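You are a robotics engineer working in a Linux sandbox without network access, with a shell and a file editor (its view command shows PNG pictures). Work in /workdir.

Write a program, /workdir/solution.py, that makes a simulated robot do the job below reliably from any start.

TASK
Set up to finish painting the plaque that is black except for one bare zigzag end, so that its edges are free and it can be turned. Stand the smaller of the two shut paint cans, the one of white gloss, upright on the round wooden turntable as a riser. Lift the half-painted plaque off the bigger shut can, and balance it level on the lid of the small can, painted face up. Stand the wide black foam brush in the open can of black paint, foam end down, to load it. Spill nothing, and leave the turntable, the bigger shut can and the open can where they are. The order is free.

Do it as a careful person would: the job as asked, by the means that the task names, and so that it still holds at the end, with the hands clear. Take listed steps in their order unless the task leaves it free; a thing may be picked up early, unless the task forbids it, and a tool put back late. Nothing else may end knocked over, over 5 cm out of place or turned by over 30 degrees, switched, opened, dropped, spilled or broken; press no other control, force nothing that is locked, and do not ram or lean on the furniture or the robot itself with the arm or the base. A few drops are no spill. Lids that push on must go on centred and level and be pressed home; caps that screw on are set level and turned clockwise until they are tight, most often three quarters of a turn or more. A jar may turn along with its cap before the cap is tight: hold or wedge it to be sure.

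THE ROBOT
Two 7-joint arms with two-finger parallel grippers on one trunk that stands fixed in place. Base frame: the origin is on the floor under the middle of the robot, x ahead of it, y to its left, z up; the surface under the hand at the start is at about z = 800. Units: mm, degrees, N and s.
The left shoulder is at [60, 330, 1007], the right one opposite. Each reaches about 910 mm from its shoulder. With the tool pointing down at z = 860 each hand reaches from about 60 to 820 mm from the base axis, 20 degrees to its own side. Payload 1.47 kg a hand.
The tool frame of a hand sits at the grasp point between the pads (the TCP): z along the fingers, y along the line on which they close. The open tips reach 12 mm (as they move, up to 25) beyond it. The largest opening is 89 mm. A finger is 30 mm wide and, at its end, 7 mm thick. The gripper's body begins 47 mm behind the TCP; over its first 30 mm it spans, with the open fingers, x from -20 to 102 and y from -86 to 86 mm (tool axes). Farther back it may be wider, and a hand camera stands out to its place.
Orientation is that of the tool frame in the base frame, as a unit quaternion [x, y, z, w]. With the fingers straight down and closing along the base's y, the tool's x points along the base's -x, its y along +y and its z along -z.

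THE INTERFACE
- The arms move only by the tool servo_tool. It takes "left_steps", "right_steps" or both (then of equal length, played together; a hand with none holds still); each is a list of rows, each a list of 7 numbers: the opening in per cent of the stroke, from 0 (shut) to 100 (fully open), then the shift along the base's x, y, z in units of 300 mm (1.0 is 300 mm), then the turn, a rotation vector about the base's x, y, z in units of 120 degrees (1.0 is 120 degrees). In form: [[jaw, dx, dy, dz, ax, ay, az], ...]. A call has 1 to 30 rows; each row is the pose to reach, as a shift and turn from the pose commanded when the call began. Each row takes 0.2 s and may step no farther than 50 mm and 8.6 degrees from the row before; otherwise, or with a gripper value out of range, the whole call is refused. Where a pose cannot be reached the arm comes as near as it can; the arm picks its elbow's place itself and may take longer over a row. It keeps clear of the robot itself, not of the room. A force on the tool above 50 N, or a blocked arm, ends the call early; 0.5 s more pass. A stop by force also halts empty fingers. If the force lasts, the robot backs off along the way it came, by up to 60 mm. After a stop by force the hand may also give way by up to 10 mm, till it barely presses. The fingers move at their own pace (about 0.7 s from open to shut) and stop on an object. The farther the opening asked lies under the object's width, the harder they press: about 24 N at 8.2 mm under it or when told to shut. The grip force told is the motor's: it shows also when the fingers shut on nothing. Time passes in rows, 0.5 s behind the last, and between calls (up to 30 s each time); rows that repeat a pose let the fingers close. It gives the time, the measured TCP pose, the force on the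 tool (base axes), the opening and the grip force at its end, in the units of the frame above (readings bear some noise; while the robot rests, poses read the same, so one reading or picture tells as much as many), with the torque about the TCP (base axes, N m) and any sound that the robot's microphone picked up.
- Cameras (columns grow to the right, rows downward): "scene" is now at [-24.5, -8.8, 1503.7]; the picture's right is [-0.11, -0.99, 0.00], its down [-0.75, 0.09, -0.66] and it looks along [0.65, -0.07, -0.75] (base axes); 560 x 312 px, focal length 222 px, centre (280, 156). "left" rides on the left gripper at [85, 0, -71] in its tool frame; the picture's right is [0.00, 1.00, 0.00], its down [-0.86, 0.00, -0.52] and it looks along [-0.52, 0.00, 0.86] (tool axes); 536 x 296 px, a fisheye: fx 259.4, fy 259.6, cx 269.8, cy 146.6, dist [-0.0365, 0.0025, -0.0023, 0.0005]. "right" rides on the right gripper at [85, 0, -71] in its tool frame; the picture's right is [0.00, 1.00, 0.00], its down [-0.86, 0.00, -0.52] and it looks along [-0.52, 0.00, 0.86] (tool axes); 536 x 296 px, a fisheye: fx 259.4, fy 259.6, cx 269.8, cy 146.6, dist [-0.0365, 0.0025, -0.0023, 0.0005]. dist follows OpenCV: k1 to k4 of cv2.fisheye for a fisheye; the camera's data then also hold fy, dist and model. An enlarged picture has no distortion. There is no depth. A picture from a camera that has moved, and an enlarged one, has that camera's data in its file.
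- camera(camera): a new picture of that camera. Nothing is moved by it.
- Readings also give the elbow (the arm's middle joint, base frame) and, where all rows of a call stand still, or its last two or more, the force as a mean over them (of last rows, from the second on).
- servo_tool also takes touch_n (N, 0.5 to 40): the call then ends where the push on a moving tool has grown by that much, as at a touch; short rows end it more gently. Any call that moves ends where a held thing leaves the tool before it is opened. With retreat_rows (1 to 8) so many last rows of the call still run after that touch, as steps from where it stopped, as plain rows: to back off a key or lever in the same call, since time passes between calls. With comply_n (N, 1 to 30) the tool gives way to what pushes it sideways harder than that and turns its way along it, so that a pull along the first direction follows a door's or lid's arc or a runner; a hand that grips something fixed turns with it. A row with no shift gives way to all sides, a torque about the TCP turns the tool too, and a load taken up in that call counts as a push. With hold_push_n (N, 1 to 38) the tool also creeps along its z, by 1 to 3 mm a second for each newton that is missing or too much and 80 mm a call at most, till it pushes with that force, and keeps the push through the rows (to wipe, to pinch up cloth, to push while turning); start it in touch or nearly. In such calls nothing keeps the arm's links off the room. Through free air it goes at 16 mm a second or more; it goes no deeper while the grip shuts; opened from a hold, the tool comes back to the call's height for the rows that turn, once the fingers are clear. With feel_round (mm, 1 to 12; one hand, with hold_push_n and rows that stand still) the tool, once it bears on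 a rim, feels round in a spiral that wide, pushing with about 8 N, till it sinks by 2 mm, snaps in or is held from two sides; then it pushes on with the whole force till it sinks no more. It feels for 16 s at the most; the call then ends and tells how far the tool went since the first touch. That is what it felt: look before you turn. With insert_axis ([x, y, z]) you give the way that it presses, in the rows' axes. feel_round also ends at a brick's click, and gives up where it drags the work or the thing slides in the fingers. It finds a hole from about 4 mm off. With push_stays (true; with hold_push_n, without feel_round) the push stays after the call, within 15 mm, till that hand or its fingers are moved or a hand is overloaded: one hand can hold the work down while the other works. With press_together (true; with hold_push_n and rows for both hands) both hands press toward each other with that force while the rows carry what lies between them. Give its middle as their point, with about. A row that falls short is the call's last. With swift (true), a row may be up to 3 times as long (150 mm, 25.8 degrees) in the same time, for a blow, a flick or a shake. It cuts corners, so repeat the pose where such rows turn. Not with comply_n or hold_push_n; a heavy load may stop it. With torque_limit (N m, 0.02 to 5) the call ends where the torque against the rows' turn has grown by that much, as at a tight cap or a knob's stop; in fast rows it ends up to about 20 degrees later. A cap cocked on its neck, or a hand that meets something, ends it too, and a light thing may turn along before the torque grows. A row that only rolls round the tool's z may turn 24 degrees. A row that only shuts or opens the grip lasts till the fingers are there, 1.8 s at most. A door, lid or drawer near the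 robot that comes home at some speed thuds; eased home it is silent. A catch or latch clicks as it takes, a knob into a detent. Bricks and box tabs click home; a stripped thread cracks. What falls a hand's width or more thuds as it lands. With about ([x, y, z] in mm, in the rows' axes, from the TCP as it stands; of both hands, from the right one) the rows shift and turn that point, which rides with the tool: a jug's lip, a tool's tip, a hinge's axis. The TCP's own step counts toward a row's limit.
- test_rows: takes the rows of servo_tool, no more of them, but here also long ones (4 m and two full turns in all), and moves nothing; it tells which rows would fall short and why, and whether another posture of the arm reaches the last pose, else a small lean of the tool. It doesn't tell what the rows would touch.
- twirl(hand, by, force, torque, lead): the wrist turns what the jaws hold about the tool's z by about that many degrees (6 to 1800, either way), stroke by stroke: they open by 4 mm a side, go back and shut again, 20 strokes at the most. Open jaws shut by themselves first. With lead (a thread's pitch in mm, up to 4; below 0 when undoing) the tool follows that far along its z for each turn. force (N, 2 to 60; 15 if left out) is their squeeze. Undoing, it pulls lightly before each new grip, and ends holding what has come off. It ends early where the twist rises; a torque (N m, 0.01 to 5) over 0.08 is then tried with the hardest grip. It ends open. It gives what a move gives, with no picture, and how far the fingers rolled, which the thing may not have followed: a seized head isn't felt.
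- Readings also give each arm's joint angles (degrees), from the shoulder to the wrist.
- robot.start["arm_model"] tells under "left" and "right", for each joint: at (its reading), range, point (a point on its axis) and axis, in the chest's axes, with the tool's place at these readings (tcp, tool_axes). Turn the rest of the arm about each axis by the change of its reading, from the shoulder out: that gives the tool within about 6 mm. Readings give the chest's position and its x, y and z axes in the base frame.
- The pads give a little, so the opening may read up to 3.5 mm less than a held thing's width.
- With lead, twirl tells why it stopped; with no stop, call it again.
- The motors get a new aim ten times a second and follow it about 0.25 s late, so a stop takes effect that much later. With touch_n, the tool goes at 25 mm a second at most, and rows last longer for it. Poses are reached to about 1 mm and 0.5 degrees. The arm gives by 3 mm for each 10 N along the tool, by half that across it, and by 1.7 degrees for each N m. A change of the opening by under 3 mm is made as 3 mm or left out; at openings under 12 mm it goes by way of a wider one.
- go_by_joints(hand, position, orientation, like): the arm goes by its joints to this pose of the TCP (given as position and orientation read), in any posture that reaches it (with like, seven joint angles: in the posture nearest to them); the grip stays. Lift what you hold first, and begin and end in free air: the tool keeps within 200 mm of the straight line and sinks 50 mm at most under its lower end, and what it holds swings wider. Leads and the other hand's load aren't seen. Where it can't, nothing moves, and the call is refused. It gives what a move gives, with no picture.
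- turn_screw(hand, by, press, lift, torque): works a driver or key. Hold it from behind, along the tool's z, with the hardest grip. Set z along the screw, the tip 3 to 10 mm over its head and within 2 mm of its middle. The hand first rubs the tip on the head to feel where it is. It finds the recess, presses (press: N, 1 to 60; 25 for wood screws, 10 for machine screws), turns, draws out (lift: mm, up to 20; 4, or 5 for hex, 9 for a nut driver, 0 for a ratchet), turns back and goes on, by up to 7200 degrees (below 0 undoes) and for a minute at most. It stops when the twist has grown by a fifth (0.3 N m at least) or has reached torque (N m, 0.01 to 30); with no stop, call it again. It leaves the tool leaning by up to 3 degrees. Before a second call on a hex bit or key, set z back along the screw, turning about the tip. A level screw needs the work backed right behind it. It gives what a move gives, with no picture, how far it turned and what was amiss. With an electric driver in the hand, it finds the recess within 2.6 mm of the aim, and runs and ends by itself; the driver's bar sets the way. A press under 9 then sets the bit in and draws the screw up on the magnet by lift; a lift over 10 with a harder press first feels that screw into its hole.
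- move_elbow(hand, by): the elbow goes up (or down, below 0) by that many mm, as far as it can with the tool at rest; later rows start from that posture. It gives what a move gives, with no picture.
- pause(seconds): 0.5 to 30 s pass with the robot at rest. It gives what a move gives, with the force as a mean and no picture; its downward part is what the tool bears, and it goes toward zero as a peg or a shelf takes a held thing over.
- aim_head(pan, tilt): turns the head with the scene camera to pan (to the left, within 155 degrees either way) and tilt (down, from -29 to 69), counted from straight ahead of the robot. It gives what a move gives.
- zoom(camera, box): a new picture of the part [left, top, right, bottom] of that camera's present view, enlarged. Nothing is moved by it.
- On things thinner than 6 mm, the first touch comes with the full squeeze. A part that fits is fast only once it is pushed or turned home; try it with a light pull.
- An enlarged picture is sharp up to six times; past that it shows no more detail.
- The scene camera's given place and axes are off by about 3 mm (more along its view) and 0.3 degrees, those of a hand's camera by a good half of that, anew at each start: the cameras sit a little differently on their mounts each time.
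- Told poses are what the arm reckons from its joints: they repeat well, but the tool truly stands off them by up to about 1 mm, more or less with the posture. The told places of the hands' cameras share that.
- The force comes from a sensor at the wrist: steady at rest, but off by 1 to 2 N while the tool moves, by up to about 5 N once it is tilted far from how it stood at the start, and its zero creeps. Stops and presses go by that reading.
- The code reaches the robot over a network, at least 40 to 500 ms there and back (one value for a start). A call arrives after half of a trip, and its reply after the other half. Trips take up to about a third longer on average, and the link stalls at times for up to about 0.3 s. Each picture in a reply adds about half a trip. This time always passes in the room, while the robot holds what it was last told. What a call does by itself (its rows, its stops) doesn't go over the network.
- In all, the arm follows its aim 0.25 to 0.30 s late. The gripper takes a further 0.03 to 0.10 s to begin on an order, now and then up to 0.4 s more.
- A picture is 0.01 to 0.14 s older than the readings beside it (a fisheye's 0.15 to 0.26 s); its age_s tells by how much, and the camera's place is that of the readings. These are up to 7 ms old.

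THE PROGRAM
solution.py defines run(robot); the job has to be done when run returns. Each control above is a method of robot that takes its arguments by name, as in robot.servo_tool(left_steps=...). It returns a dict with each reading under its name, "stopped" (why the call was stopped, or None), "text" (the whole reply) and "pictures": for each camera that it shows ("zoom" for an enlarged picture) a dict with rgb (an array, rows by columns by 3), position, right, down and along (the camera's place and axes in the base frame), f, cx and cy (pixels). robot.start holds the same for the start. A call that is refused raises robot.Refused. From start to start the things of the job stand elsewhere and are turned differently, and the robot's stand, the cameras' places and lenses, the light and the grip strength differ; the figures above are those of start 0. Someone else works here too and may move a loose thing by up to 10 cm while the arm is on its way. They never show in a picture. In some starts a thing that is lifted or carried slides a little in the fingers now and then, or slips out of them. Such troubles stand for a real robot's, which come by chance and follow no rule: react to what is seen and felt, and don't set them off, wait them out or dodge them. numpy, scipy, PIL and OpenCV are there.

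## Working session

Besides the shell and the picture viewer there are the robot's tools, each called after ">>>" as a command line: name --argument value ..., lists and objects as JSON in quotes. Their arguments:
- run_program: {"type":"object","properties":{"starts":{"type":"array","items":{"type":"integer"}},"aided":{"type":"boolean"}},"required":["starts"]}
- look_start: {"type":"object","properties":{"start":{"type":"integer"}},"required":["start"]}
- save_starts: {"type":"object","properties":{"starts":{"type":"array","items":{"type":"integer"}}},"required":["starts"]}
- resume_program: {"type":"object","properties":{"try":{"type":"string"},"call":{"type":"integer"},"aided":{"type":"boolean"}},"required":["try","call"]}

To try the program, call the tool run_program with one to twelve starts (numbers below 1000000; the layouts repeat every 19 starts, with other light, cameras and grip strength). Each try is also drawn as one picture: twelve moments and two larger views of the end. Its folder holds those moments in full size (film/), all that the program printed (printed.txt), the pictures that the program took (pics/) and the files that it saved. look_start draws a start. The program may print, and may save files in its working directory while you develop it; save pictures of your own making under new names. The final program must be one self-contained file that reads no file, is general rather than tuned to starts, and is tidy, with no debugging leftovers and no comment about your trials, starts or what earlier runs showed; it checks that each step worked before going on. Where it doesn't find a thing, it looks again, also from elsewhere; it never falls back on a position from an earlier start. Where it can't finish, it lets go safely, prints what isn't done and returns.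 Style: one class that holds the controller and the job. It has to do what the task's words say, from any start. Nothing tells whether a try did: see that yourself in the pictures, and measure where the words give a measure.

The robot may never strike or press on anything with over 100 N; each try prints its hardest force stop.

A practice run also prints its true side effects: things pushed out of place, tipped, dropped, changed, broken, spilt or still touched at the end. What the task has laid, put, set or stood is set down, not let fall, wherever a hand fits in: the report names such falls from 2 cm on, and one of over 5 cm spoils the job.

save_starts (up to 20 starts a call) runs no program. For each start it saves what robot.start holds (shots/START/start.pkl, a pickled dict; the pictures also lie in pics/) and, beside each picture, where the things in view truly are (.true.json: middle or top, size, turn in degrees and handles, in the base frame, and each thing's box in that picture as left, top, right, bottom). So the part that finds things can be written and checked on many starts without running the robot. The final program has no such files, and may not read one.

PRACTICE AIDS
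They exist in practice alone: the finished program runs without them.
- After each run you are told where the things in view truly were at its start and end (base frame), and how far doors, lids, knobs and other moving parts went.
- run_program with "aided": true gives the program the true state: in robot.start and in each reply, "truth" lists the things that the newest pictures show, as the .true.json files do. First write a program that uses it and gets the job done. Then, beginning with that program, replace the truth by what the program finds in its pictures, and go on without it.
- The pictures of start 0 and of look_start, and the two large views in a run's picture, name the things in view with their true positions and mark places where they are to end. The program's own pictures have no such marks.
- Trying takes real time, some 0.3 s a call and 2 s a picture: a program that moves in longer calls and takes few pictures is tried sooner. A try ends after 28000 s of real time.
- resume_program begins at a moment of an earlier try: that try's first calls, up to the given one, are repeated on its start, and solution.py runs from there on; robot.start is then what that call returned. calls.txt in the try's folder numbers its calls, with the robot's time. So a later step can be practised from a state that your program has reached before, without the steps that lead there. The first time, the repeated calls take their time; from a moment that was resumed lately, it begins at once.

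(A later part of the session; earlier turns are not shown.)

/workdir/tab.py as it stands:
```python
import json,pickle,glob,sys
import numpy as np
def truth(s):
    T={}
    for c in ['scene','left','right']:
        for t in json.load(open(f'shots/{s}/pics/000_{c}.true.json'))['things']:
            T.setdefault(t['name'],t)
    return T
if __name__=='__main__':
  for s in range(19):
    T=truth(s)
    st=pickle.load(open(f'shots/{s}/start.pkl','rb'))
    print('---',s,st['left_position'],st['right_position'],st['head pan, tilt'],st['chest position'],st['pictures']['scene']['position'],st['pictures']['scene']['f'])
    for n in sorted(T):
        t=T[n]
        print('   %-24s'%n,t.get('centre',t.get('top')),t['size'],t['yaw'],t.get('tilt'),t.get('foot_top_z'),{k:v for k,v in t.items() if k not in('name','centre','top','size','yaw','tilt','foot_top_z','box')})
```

View /workdir/v/sc0.png

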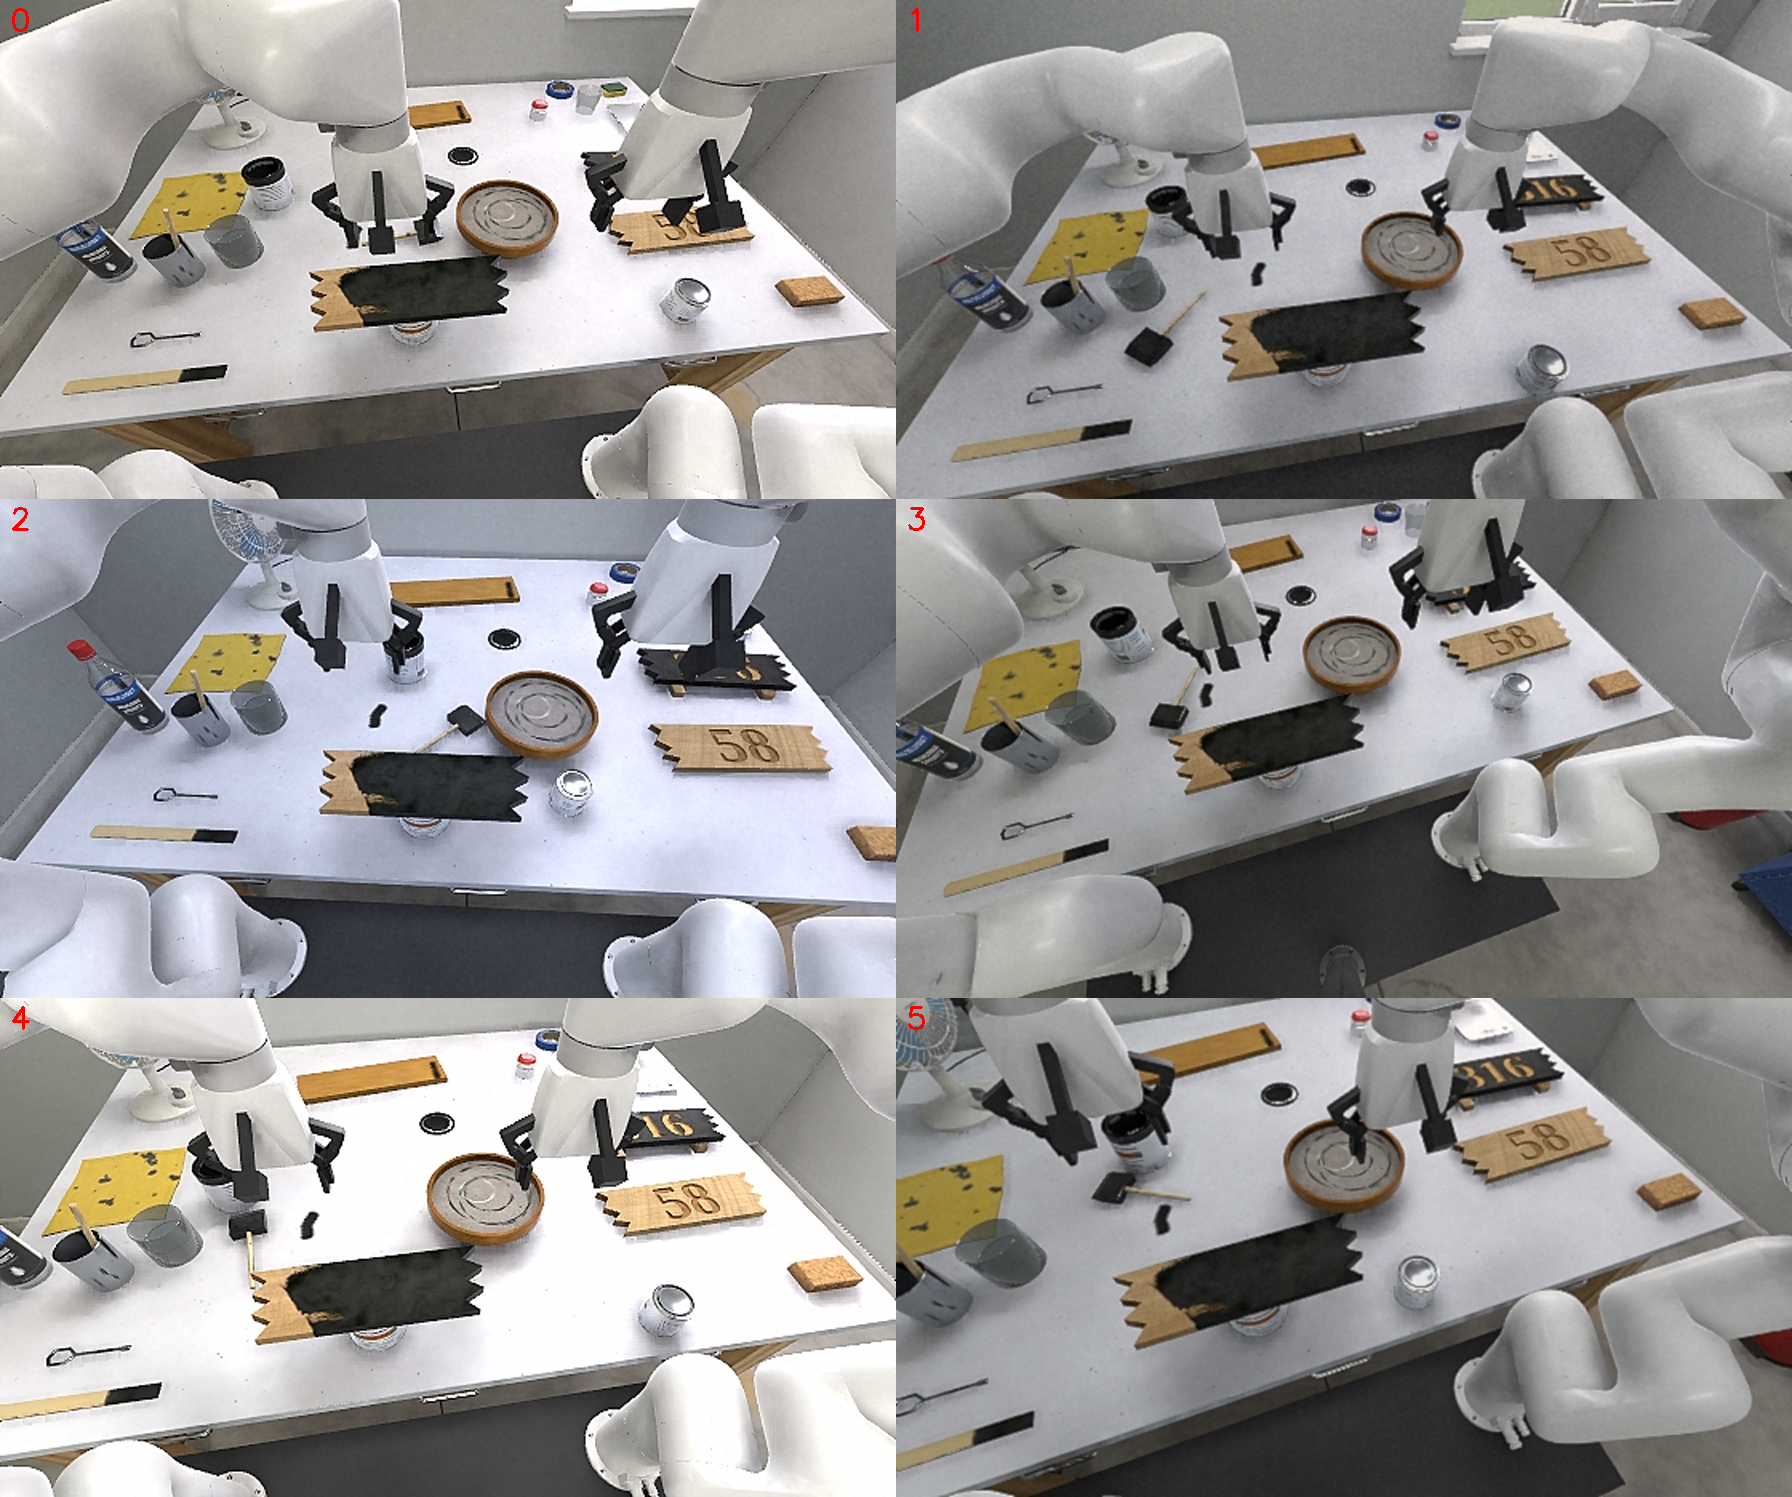

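```bash
cd /workdir; sed -i "s/t\['size'\],t\['yaw'\]/t.get('size'),t.get('yaw')/" tab.py; python3 tab.py
```

```text
--- 0 [318.4, 30.3, 1150.8] [273.0, -281.0, 1195.1] [-6.5, 48.9] [0.2, 0.0, 1007.1] [ -24.5   -8.8 1503.7] 222.5
   black enamel can         [841.0, 406.0, 854.0] [111.0, 111.0, 109.0] 153.0 0 [800.0, 909.0] {}
   half-painted plaque      [380.0, 20.0, 921.0] [399.0, 130.0, 19.0] -90.0 0 [911.0, 930.0] {}
   turntable                [634.0, -239.0, 857.0] [164.0, 164.0] -90.0 None None {}
   varnish can              [380.0, 20.0, 854.0] [111.0, 111.0, 109.0] -90.0 0 [800.0, 909.0] {}
   white enamel can         [345.0, -580.0, 836.0] [75.0, 75.0, 73.0] 34.0 0 [800.0, 873.0] {}
   white enamel can lid     [345.0, -580.0, 872.0] [69.0, 69.0, 7.0] 34.0 0 [868.0, 875.0] {}
   wide foam brush          [634.0, 52.0, 809.0] [185.0, 60.0, 11.0] -82.0 177 [799.0, 819.0] {}
--- 1 [383.6, 79.1, 1125.4] [370.4, -277.9, 1130.8] [-9.4, 45.4] [-0.2, -0.1, 1007.0] [ -22.1  -13.3 1508.4] 216.3
   black enamel can         [843.0, 359.0, 854.0] [111.0, 111.0, 109.0] 147.0 0 [800.0, 909.0] {}
   half-painted plaque      [330.0, -30.0, 921.0] [399.0, 130.0, 19.0] -90.0 0 [911.0, 930.0] {}
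   middle table drawer      [410.0, -150.0, 701.0] None None None None {'handles': [[199.0, -150.0, 715.0]], 'moves': 'slides', 'axis': [-1.0, 0.0, 0.0], 'now': 0.0, 'shut_open': [0.0, 320.0]}
   painting turntable       [584.0, -289.0, 819.0] [200.0, 200.0, 38.0] -90.0 0 [800.0, 838.0] {}
   turntable                [584.0, -289.0, 857.0] [164.0, 164.0] -90.0 None None {}
   turntable tray           [584.0, -289.0, 851.0] None None None None {'handles': [[457.0, -289.0, 867.0]], 'moves': 'turns', 'axis': [0.0, 0.0, 1.0], 'pivot': [584.0, -289.0, 840.0], 'now': -0.0, 'shut_open': [0.0, 360.0]}
   varnish can              [330.0, -30.0, 854.0] [111.0, 111.0, 109.0] -90.0 0 [800.0, 909.0] {}
   white enamel can         [227.0, -456.0, 836.0] [75.0, 75.0, 73.0] -53.0 0 [800.0, 873.0] {}
   white enamel can lid     [227.0, -456.0, 872.0] [69.0, 69.0, 7.0] -53.0 0 [868.0, 875.0] {}
   wide foam brush          [491.0, 300.0, 808.0] [185.0, 60.0, 11.0] 145.0 2 [800.0, 817.0] {}
   wide foam brush head     [423.0, 348.0, 811.0] None None None None {'corners': [[469.0, 361.0, 821.0], [409.0, 391.0, 812.0], [378.0, 346.0, 811.0], [426.0, 300.0, 811.0]], 'top_z': 822.0}
--- 2 [365.6, 140.0, 1177.8] [325.4, -217.6, 1216.0] [2.5, 52.0] [-0.1, -0.0, 1007.1] [ -27.     3.3 1499.4] 227.8
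   black enamel can         [782.0, 161.0, 854.0] [111.0, 111.0, 109.0] 116.0 0 [800.0, 909.0] {}
   half-painted plaque      [330.0, 70.0, 921.0] [399.0, 130.0, 19.0] -90.0 0 [911.0, 930.0] {}
   turntable                [584.0, -189.0, 857.0] [164.0, 164.0] -90.0 None None {}
   turntable tray           [584.0, -189.0, 851.0] None None None None {'handles': [[457.0, -189.0, 867.0]], 'moves': 'turns', 'axis': [0.0, 0.0, 1.0], 'pivot': [584.0, -189.0, 840.0], 'now': -0.0, 'shut_open': [0.0, 360.0]}
   varnish can              [330.0, 70.0, 854.0] [111.0, 111.0, 109.0] -90.0 0 [800.0, 909.0] {}
   white enamel can         [375.0, -234.0, 836.0] [75.0, 75.0, 73.0] -35.0 0 [800.0, 873.0] {}
   white enamel can lid     [375.0, -234.0, 872.0] [69.0, 69.0, 7.0] -35.0 0 [868.0, 875.0] {}
   wide foam brush          [536.0, 49.0, 808.0] [185.0, 60.0, 11.0] -47.0 2 [800.0, 817.0] {}
--- 3 [390.5, 31.1, 1099.8] [287.5, -265.8, 1198.9] [-17.3, 60.1] [-0.2, -0.3, 1007.2] [ -38.4  -19.8 1489.5] 202.0
   black enamel can         [844.0, 356.0, 854.0] [111.0, 111.0, 109.0] 35.0 0 [800.0, 909.0] {}
   half-painted plaque      [330.0, 20.0, 921.0] [399.0, 130.0, 19.0] -90.0 0 [911.0, 930.0] {}
   middle table drawer      [411.0, -100.0, 701.0] None None None None {'handles': [[199.0, -100.0, 715.0]], 'moves': 'slides', 'axis': [-1.0, 0.0, 0.0], 'now': 0.0, 'shut_open': [0.0, 320.0]}
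   turntable                [584.0, -239.0, 857.0] [164.0, 164.0] -90.0 None None {}
   turntable tray           [584.0, -239.0, 851.0] None None None None {'handles': [[457.0, -239.0, 867.0]], 'moves': 'turns', 'axis': [0.0, 0.0, 1.0], 'pivot': [584.0, -239.0, 840.0], 'now': -0.0, 'shut_open': [0.0, 360.0]}
   varnish can              [330.0, 20.0, 854.0] [111.0, 111.0, 109.0] -90.0 0 [800.0, 909.0] {}
   white enamel can         [345.0, -597.0, 836.0] [75.0, 75.0, 73.0] 24.0 0 [800.0, 873.0] {}
   white enamel can lid     [345.0, -597.0, 872.0] [69.0, 69.0, 7.0] 24.0 0 [868.0, 875.0] {}
   wide foam brush          [628.0, 225.0, 808.0] [185.0, 60.0, 11.0] 154.0 2 [800.0, 817.0] {}
   wide foam brush head     [553.0, 261.0, 811.0] None None None None {'corners': [[597.0, 281.0, 821.0], [533.0, 302.0, 812.0], [509.0, 253.0, 811.0], [564.0, 215.0, 811.0]], 'top_z': 822.0}
--- 4 [366.9, 135.5, 1145.8] [329.1, -211.7, 1151.0] [-8.6, 52.7] [-0.0, -0.1, 1007.2] [ -28.4  -11.1 1498.6] 247.1
   black enamel can         [726.0, 395.0, 854.0] [111.0, 111.0, 109.0] 176.0 0 [800.0, 909.0] {}
   half-painted plaque      [330.0, 70.0, 921.0] [399.0, 130.0, 19.0] -90.0 0 [911.0, 930.0] {}
   painting turntable       [584.0, -189.0, 819.0] [200.0, 200.0, 38.0] -90.0 0 [800.0, 838.0] {}
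   turntable                [584.0, -189.0, 857.0] [164.0, 164.0] -90.0 None None {}
   turntable tray           [584.0, -189.0, 851.0] None None None None {'handles': [[457.0, -189.0, 867.0]], 'moves': 'turns', 'axis': [0.0, 0.0, 1.0], 'pivot': [584.0, -189.0, 840.0], 'now': -0.0, 'shut_open': [0.0, 360.0]}
   varnish can              [330.0, 70.0, 854.0] [111.0, 111.0, 109.0] -90.0 0 [800.0, 909.0] {}
   white enamel can         [259.0, -469.0, 836.0] [75.0, 75.0, 73.0] 118.0 0 [800.0, 873.0] {}
   white enamel can lid     [259.0, -469.0, 872.0] [69.0, 69.0, 7.0] 118.0 0 [868.0, 875.0] {}
   wide foam brush          [538.0, 336.0, 808.0] [185.0, 60.0, 11.0] 10.0 2 [800.0, 817.0] {}
--- 5 [378.5, 100.0, 1187.9] [326.6, -216.2, 1135.9] [-19.4, 55.7] [-0.1, -0.2, 1006.9] [ -34.7  -23.6 1494.7] 254.5
   black enamel can         [813.0, 186.0, 854.0] [111.0, 111.0, 109.0] -127.0 0 [800.0, 909.0] {}
   half-painted plaque      [330.0, 20.0, 921.0] [399.0, 130.0, 19.0] -90.0 0 [911.0, 930.0] {}
   turntable                [584.0, -239.0, 857.0] [164.0, 164.0] -90.0 None None {}
   turntable tray           [584.0, -239.0, 851.0] None None None None {'handles': [[457.0, -239.0, 867.0]], 'moves': 'turns', 'axis': [0.0, 0.0, 1.0], 'pivot': [584.0, -239.0, 840.0], 'now': -0.0, 'shut_open': [0.0, 360.0]}
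   varnish can              [330.0, 20.0, 854.0] [111.0, 111.0, 109.0] -90.0 0 [800.0, 909.0] {}
   white enamel can         [266.0, -267.0, 836.0] [75.0, 75.0, 73.0] 81.0 0 [800.0, 873.0] {}
   white enamel can lid     [266.0, -267.0, 872.0] [69.0, 69.0, 7.0] 81.0 0 [868.0, 875.0] {}
   wide foam brush          [685.0, 185.0, 808.0] [185.0, 60.0, 11.0] 61.0 2 [800.0, 817.0] {}
--- 6 [391.4, -14.6, 1150.2] [288.9, -264.6, 1220.4] [-10.1, 57.3] [0.0, -0.0, 1007.0] [ -33.4  -12.2 1492.8] 230.4
   black enamel can         [716.0, 347.0, 854.0] [111.0, 111.0, 109.0] 111.0 0 [800.0, 909.0] {}
   half-painted plaque      [330.0, 20.0, 921.0] [399.0, 130.0, 19.0] -90.0 0 [911.0, 930.0] {}
   turntable                [584.0, -239.0, 857.0] [164.0, 164.0] -90.0 None None {}
   turntable tray           [584.0, -239.0, 851.0] None None None None {'handles': [[457.0, -239.0, 867.0]], 'moves': 'turns', 'axis': [0.0, 0.0, 1.0], 'pivot': [584.0, -239.0, 840.0], 'now': -0.0, 'shut_open': [0.0, 360.0]}
   varnish can              [330.0, 20.0, 854.0] [111.0, 111.0, 109.0] -90.0 0 [800.0, 909.0] {}
   white enamel can         [237.0, -579.0, 836.0] [75.0, 75.0, 73.0] 94.0 0 [800.0, 873.0] {}
   white enamel can lid     [237.0, -579.0, 872.0] [69.0, 69.0, 7.0] 94.0 0 [868.0, 875.0] {}
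   wide foam brush          [544.0, 42.0, 808.0] [185.0, 60.0, 11.0] 28.0 2 [800.0, 817.0] {}
   wide foam brush head     [618.0, 81.0, 811.0] None None None None {'corners': [[663.0, 74.0, 812.0], [637.0, 122.0, 811.0], [574.0, 100.0, 811.0], [609.0, 34.0, 821.0]], 'top_z': 823.0}
--- 7 [383.5, 79.3, 1171.7] [334.6, -203.4, 1219.4] [-19.6, 49.9] [-0.0, -0.1, 1007.0] [ -29.4  -25.8 1502.2] 213.4
   black enamel can         [832.0, 166.0, 854.0] [111.0, 111.0, 109.0] -107.0 0 [800.0, 909.0] {}
   half-painted plaque      [380.0, -30.0, 921.0] [399.0, 130.0, 19.0] -90.0 0 [911.0, 930.0] {}
   turntable                [634.0, -289.0, 857.0] [164.0, 164.0] -90.0 None None {}
   varnish can              [380.0, -30.0, 854.0] [111.0, 111.0, 109.0] -90.0 0 [800.0, 909.0] {}
   white enamel can         [350.0, -238.0, 836.0] [75.0, 75.0, 73.0] 53.0 0 [800.0, 873.0] {}
   white enamel can lid     [350.0, -238.0, 872.0] [69.0, 69.0, 7.0] 53.0 0 [868.0, 875.0] {}
   wide foam brush          [616.0, 237.0, 808.0] [185.0, 60.0, 11.0] 57.0 2 [800.0, 817.0] {}
--- 8 [388.7, 47.2, 1100.1] [321.8, -222.8, 1176.8] [-8.1, 49.0] [-0.1, -0.1, 1007.1] [ -24.9  -11.  1503.4] 257.8
   black enamel can         [665.0, 271.0, 854.0] [111.0, 111.0, 109.0] -97.0 0 [800.0, 909.0] {}
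   half-painted plaque      [330.0, -30.0, 921.0] [399.0, 130.0, 19.0] -90.0 0 [911.0, 930.0] {}
   middle table drawer      [410.0, -150.0, 701.0] None None None None {'handles': [[199.0, -150.0, 715.0]], 'moves': 'slides', 'axis': [-1.0, 0.0, 0.0], 'now': 0.0, 'shut_open': [0.0, 320.0]}
   turntable                [584.0, -289.0, 857.0] [164.0, 164.0] -90.0 None None {}
   turntable tray           [584.0, -289.0, 851.0] None None None None {'handles': [[457.0, -289.0, 867.0]], 'moves': 'turns', 'axis': [0.0, 0.0, 1.0], 'pivot': [584.0, -289.0, 840.0], 'now': 0.0, 'shut_open': [0.0, 360.0]}
   varnish can              [330.0, -30.0, 854.0] [111.0, 111.0, 109.0] -90.0 0 [800.0, 909.0] {}
   white enamel can         [282.0, -308.0, 836.0] [75.0, 75.0, 73.0] -162.0 0 [800.0, 873.0] {}
   white enamel can lid     [282.0, -308.0, 872.0] [69.0, 69.0, 7.0] -162.0 0 [868.0, 875.0] {}
   wide foam brush          [588.0, -86.0, 822.0] [185.0, 60.0, 11.0] -41.0 53 [778.0, 867.0] {}
   wide foam brush head     [650.0, -140.0, 839.0] None None None None {'corners': [[690.0, -145.0, 823.0], [651.0, -100.0, 811.0], [604.0, -141.0, 856.0], [653.0, -174.0, 866.0]], 'top_z': 877.0}
--- 9 [385.4, 72.0, 1196.6] [338.9, -196.6, 1182.6] [3.2, 47.4] [0.0, 0.0, 1007.1] [ -22.8    4.4 1505.7] 187.9
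   black enamel can         [860.0, 275.0, 854.0] [111.0, 111.0, 109.0] -54.0 0 [800.0, 909.0] {}
   half-painted plaque      [330.0, -30.0, 921.0] [399.0, 130.0, 19.0] -90.0 0 [911.0, 930.0] {}
   turntable                [584.0, -289.0, 857.0] [164.0, 164.0] -90.0 None None {}
   turntable tray           [584.0, -289.0, 851.0] None None None None {'handles': [[457.0, -289.0, 867.0]], 'moves': 'turns', 'axis': [0.0, 0.0, 1.0], 'pivot': [584.0, -289.0, 840.0], 'now': -0.0, 'shut_open': [0.0, 360.0]}
   varnish can              [330.0, -30.0, 854.0] [111.0, 111.0, 109.0] -90.0 0 [800.0, 909.0] {}
   white enamel can         [310.0, -218.0, 836.0] [75.0, 75.0, 73.0] -87.0 0 [800.0, 873.0] {}
   white enamel can lid     [310.0, -218.0, 872.0] [69.0, 69.0, 7.0] -87.0 0 [868.0, 875.0] {}
   wide foam brush          [508.0, 26.0, 808.0] [185.0, 60.0, 11.0] 31.0 2 [800.0, 817.0] {}
   wide foam brush head     [579.0, 69.0, 811.0] None None None None {'corners': [[624.0, 64.0, 812.0], [596.0, 111.0, 811.0], [534.0, 85.0, 811.0], [573.0, 21.0, 821.0]], 'top_z': 823.0}
--- 10 [315.0, 57.7, 1229.1] [363.1, -286.9, 1135.6] [-8.1, 50.6] [-0.1, -0.0, 1007.0] [ -26.3  -10.8 1501.4] 255.7
   black enamel can         [779.0, 111.0, 854.0] [111.0, 111.0, 109.0] -117.0 0 [800.0, 909.0] {}
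   half-painted plaque      [330.0, 20.0, 921.0] [399.0, 130.0, 19.0] -90.0 0 [911.0, 930.0] {}
   turntable                [584.0, -239.0, 857.0] [164.0, 164.0] -90.0 None None {}
   turntable tray           [584.0, -239.0, 851.0] None None None None {'handles': [[457.0, -239.0, 867.0]], 'moves': 'turns', 'axis': [0.0, 0.0, 1.0], 'pivot': [584.0, -239.0, 840.0], 'now': -0.0, 'shut_open': [0.0, 360.0]}
   varnish can              [330.0, 20.0, 854.0] [111.0, 111.0, 109.0] -90.0 0 [800.0, 909.0] {}
   white enamel can         [243.0, -309.0, 836.0] [75.0, 75.0, 73.0] 134.0 0 [800.0, 873.0] {}
   white enamel can lid     [243.0, -309.0, 872.0] [69.0, 69.0, 7.0] 134.0 0 [868.0, 875.0] {}
   wide foam brush          [559.0, 259.0, 808.0] [185.0, 60.0, 11.0] 67.0 2 [800.0, 817.0] {}
--- 11 [319.7, -21.9, 1149.9] [346.7, -306.8, 1139.7] [-24.7, 53.0] [0.1, 0.0, 1006.9] [ -34.6  -31.  1498.2] 191.8
   black enamel can         [917.0, 225.0, 854.0] [111.0, 111.0, 109.0] -50.0 0 [800.0, 909.0] {}
   half-painted plaque      [330.0, -30.0, 921.0] [399.0, 130.0, 19.0] -90.0 0 [911.0, 930.0] {}
   turntable                [584.0, -289.0, 857.0] [164.0, 164.0] -90.0 None None {}
   turntable tray           [584.0, -289.0, 851.0] None None None None {'handles': [[457.0, -289.0, 867.0]], 'moves': 'turns', 'axis': [0.0, 0.0, 1.0], 'pivot': [584.0, -289.0, 840.0], 'now': -0.0, 'shut_open': [0.0, 360.0]}
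   varnish can              [330.0, -30.0, 854.0] [111.0, 111.0, 109.0] -90.0 0 [800.0, 909.0] {}
   white enamel can         [309.0, -586.0, 836.0] [75.0, 75.0, 73.0] -109.0 0 [800.0, 873.0] {}
   white enamel can lid     [309.0, -586.0, 872.0] [69.0, 69.0, 7.0] -109.0 0 [868.0, 875.0] {}
   wide foam brush          [545.0, -51.0, 808.0] [185.0, 60.0, 11.0] -122.0 2 [800.0, 817.0] {}
   wide foam brush head     [501.0, -122.0, 811.0] None None None None {'corners': [[549.0, -116.0, 811.0], [485.0, -77.0, 821.0], [459.0, -138.0, 812.0], [505.0, -167.0, 811.0]], 'top_z': 823.0}
--- 12 [389.3, 36.0, 1099.9] [389.6, -388.8, 1140.1] [-19.0, 47.3] [-0.2, 0.0, 1007.1] [ -26.9  -25.8 1505.7] 205.2
   black enamel can         [767.0, 121.0, 854.0] [111.0, 111.0, 109.0] 144.0 0 [800.0, 909.0] {}
   half-painted plaque      [330.0, -30.0, 921.0] [399.0, 130.0, 19.0] -90.0 0 [911.0, 930.0] {}
   middle table drawer      [411.0, -150.0, 701.0] None None None None {'handles': [[199.0, -150.0, 715.0]], 'moves': 'slides', 'axis': [-1.0, 0.0, 0.0], 'now': 0.0, 'shut_open': [0.0, 320.0]}
   painting turntable       [584.0, -289.0, 819.0] [200.0, 200.0, 38.0] -90.0 0 [800.0, 838.0] {}
   turntable                [584.0, -289.0, 857.0] [164.0, 164.0] -90.0 None None {}
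   turntable tray           [584.0, -289.0, 851.0] None None None None {'handles': [[457.0, -289.0, 867.0]], 'moves': 'turns', 'axis': [0.0, 0.0, 1.0], 'pivot': [584.0, -289.0, 840.0], 'now': -0.0, 'shut_open': [0.0, 360.0]}
   varnish can              [330.0, -30.0, 854.0] [111.0, 111.0, 109.0] -90.0 0 [800.0, 909.0] {}
   white enamel can         [276.0, -379.0, 836.0] [75.0, 75.0, 73.0] -20.0 0 [800.0, 873.0] {}
   white enamel can lid     [276.0, -379.0, 872.0] [69.0, 69.0, 7.0] -20.0 0 [868.0, 875.0] {}
   wide foam brush          [519.0, 133.0, 808.0] [185.0, 60.0, 11.0] 9.0 2 [800.0, 817.0] {}
   wide foam brush head     [601.0, 146.0, 811.0] None None None None {'corners': [[641.0, 125.0, 812.0], [633.0, 178.0, 811.0], [566.0, 178.0, 811.0], [577.0, 104.0, 811.0]], 'top_z': 822.0}
--- 13 [317.9, 37.6, 1147.2] [296.0, -256.3, 1217.1] [-1.4, 42.1] [-0.0, -0.0, 1007.0] [ -18.5   -2.1 1513.2] 188.4
   black enamel can         [777.0, 38.0, 854.0] [111.0, 111.0, 109.0] -14.0 0 [800.0, 909.0] {}
   half-painted plaque      [380.0, 20.0, 921.0] [399.0, 130.0, 19.0] -90.0 0 [911.0, 930.0] {}
   turntable                [634.0, -239.0, 857.0] [164.0, 164.0] -90.0 None None {}
   varnish can              [380.0, 20.0, 854.0] [111.0, 111.0, 109.0] -90.0 0 [800.0, 909.0] {}
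   white enamel can         [453.0, -415.0, 836.0] [75.0, 75.0, 73.0] -20.0 0 [800.0, 873.0] {}
   white enamel can lid     [453.0, -415.0, 872.0] [69.0, 69.0, 7.0] -20.0 0 [868.0, 875.0] {}
   wide foam brush          [562.0, 286.0, 808.0] [185.0, 60.0, 11.0] 107.0 2 [800.0, 817.0] {}
--- 14 [320.3, 8.7, 1210.3] [125.7, -725.4, 1162.7] [-12.7, 48.4] [-0.0, -0.3, 1006.9] [ -25.5  -17.3 1504.3] 236.3
   black enamel can         [823.0, 146.0, 854.0] [111.0, 111.0, 109.0] -4.0 0 [800.0, 909.0] {}
   half-painted plaque      [330.0, -30.0, 921.0] [399.0, 130.0, 19.0] -90.0 0 [911.0, 930.0] {}
   sanding block            [300.0, -950.0, 815.0] [110.0, 62.0, 30.0] -90.0 0 [800.0, 830.0] {}
   turntable                [584.0, -289.0, 857.0] [164.0, 164.0] -90.0 None None {}
   varnish can              [330.0, -30.0, 854.0] [111.0, 111.0, 109.0] -90.0 0 [800.0, 909.0] {}
   white enamel can         [261.0, -455.0, 836.0] [75.0, 75.0, 73.0] -11.0 0 [800.0, 873.0] {}
   white enamel can lid     [261.0, -455.0, 872.0] [69.0, 69.0, 7.0] -11.0 0 [868.0, 875.0] {}
   wide foam brush          [488.0, 83.0, 808.0] [185.0, 60.0, 11.0] 145.0 2 [800.0, 817.0] {}
   wide foam brush head     [420.0, 131.0, 811.0] None None None None {'corners': [[466.0, 144.0, 821.0], [406.0, 174.0, 812.0], [375.0, 130.0, 811.0], [423.0, 83.0, 811.0]], 'top_z': 822.0}
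--- 15 [380.0, 95.0, 1159.4] [316.3, -230.3, 1156.4] [-4.3, 53.5] [0.2, -0.0, 1007.0] [ -28.6   -5.5 1497.5] 255.3
   black enamel can         [845.0, 97.0, 854.0] [111.0, 111.0, 109.0] -152.0 0 [800.0, 909.0] {}
   half-painted plaque      [330.0, -30.0, 921.0] [399.0, 130.0, 19.0] -90.0 0 [911.0, 930.0] {}
   painting turntable       [584.0, -289.0, 819.0] [200.0, 200.0, 38.0] -90.0 0 [800.0, 838.0] {}
   turntable                [584.0, -289.0, 857.0] [164.0, 164.0] -90.0 None None {}
   turntable tray           [584.0, -289.0, 851.0] None None None None {'handles': [[457.0, -289.0, 867.0]], 'moves': 'turns', 'axis': [0.0, 0.0, 1.0], 'pivot': [584.0, -289.0, 840.0], 'now': -0.0, 'shut_open': [0.0, 360.0]}
   varnish can              [330.0, -30.0, 854.0] [111.0, 111.0, 109.0] -90.0 0 [800.0, 909.0] {}
   white enamel can         [304.0, -180.0, 836.0] [75.0, 75.0, 73.0] 40.0 0 [800.0, 873.0] {}
   white enamel can lid     [304.0, -180.0, 872.0] [69.0, 69.0, 7.0] 40.0 0 [868.0, 875.0] {}
   wide foam brush          [541.0, -32.0, 808.0] [185.0, 60.0, 11.0] -118.0 2 [800.0, 817.0] {}
   wide foam brush head     [502.0, -106.0, 811.0] None None None None {'corners': [[549.0, -96.0, 811.0], [483.0, -61.0, 811.0], [461.0, -125.0, 812.0], [509.0, -150.0, 811.0]], 'top_z': 822.0}
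--- 16 [389.2, 42.7, 1099.7] [327.1, -213.6, 1166.5] [-7.3, 44.5] [-0.2, 0.0, 1006.9] [ -20.9  -10.4 1509.8] 207.3
   black enamel can         [866.0, 185.0, 854.0] [111.0, 111.0, 109.0] -152.0 0 [800.0, 909.0] {}
   half-painted plaque      [330.0, 20.0, 921.0] [399.0, 130.0, 19.0] -90.0 0 [911.0, 930.0] {}
   middle table drawer      [411.0, -100.0, 701.0] None None None None {'handles': [[199.0, -100.0, 715.0]], 'moves': 'slides', 'axis': [-1.0, 0.0, 0.0], 'now': 0.0, 'shut_open': [0.0, 320.0]}
   turntable                [584.0, -239.0, 857.0] [164.0, 164.0] -90.0 None None {}
   turntable tray           [584.0, -239.0, 851.0] None None None None {'handles': [[457.0, -239.0, 867.0]], 'moves': 'turns', 'axis': [0.0, 0.0, 1.0], 'pivot': [584.0, -239.0, 840.0], 'now': -0.0, 'shut_open': [0.0, 360.0]}
   varnish can              [330.0, 20.0, 854.0] [111.0, 111.0, 109.0] -90.0 0 [800.0, 909.0] {}
   white enamel can         [359.0, -493.0, 836.0] [75.0, 75.0, 73.0] 108.0 0 [800.0, 873.0] {}
   white enamel can lid     [359.0, -493.0, 872.0] [69.0, 69.0, 7.0] 108.0 0 [868.0, 875.0] {}
   wide foam brush          [634.0, 138.0, 808.0] [185.0, 60.0, 11.0] 25.0 2 [800.0, 817.0] {}
   wide foam brush head     [710.0, 173.0, 811.0] None None None None {'corners': [[754.0, 163.0, 812.0], [731.0, 213.0, 811.0], [667.0, 194.0, 821.0], [698.0, 126.0, 821.0]], 'top_z': 823.0}
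--- 17 [456.8, 73.9, 1139.1] [317.3, -230.4, 1196.5] [-6.5, 53.8] [0.1, -0.1, 1007.1] [ -29.1   -8.3 1497.2] 234.0
   black enamel can         [739.0, 374.0, 854.0] [111.0, 111.0, 109.0] -175.0 0 [800.0, 909.0] {}
   half-painted plaque      [330.0, -30.0, 921.0] [399.0, 130.0, 19.0] -90.0 0 [911.0, 930.0] {}
   turntable                [584.0, -289.0, 857.0] [164.0, 164.0] -90.0 None None {}
   turntable tray           [584.0, -289.0, 851.0] None None None None {'handles': [[457.0, -289.0, 867.0]], 'moves': 'turns', 'axis': [0.0, 0.0, 1.0], 'pivot': [584.0, -289.0, 840.0], 'now': -0.0, 'shut_open': [0.0, 360.0]}
   varnish can              [330.0, -30.0, 854.0] [111.0, 111.0, 109.0] -90.0 0 [800.0, 909.0] {}
   white enamel can         [492.0, -451.0, 836.0] [75.0, 75.0, 73.0] -115.0 0 [800.0, 873.0] {}
   white enamel can lid     [492.0, -451.0, 872.0] [69.0, 69.0, 7.0] -115.0 0 [868.0, 875.0] {}
   wide foam brush          [485.0, 220.0, 808.0] [185.0, 60.0, 11.0] -126.0 2 [800.0, 817.0] {}
   wide foam brush head     [435.0, 153.0, 811.0] None None None None {'corners': [[483.0, 155.0, 811.0], [423.0, 199.0, 821.0], [392.0, 139.0, 812.0], [436.0, 107.0, 811.0]], 'top_z': 823.0}
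--- 18 [370.7, 126.2, 1191.3] [353.6, -168.2, 1182.5] [2.9, 43.2] [-0.2, 0.0, 1006.9] [ -19.4    4.1 1511.6] 259.4
   black enamel can         [773.0, 237.0, 854.0] [111.0, 111.0, 109.0] 28.0 0 [800.0, 909.0] {}
   half-painted plaque      [330.0, 70.0, 921.0] [399.0, 130.0, 19.0] -90.0 0 [911.0, 930.0] {}
   turntable                [584.0, -189.0, 857.0] [164.0, 164.0] -90.0 None None {}
   turntable tray           [584.0, -189.0, 851.0] None None None None {'handles': [[457.0, -189.0, 867.0]], 'moves': 'turns', 'axis': [0.0, 0.0, 1.0], 'pivot': [584.0, -189.0, 840.0], 'now': -0.0, 'shut_open': [0.0, 360.0]}
   varnish can              [330.0, 70.0, 854.0] [111.0, 111.0, 109.0] -90.0 0 [800.0, 909.0] {}
   white enamel can         [436.0, -378.0, 836.0] [75.0, 75.0, 73.0] 40.0 0 [800.0, 873.0] {}
   white enamel can lid     [436.0, -378.0, 872.0] [69.0, 69.0, 7.0] 40.0 0 [868.0, 875.0] {}
   wide foam brush          [576.0, 281.0, 808.0] [185.0, 60.0, 11.0] -48.0 2 [800.0, 817.0] {}
```

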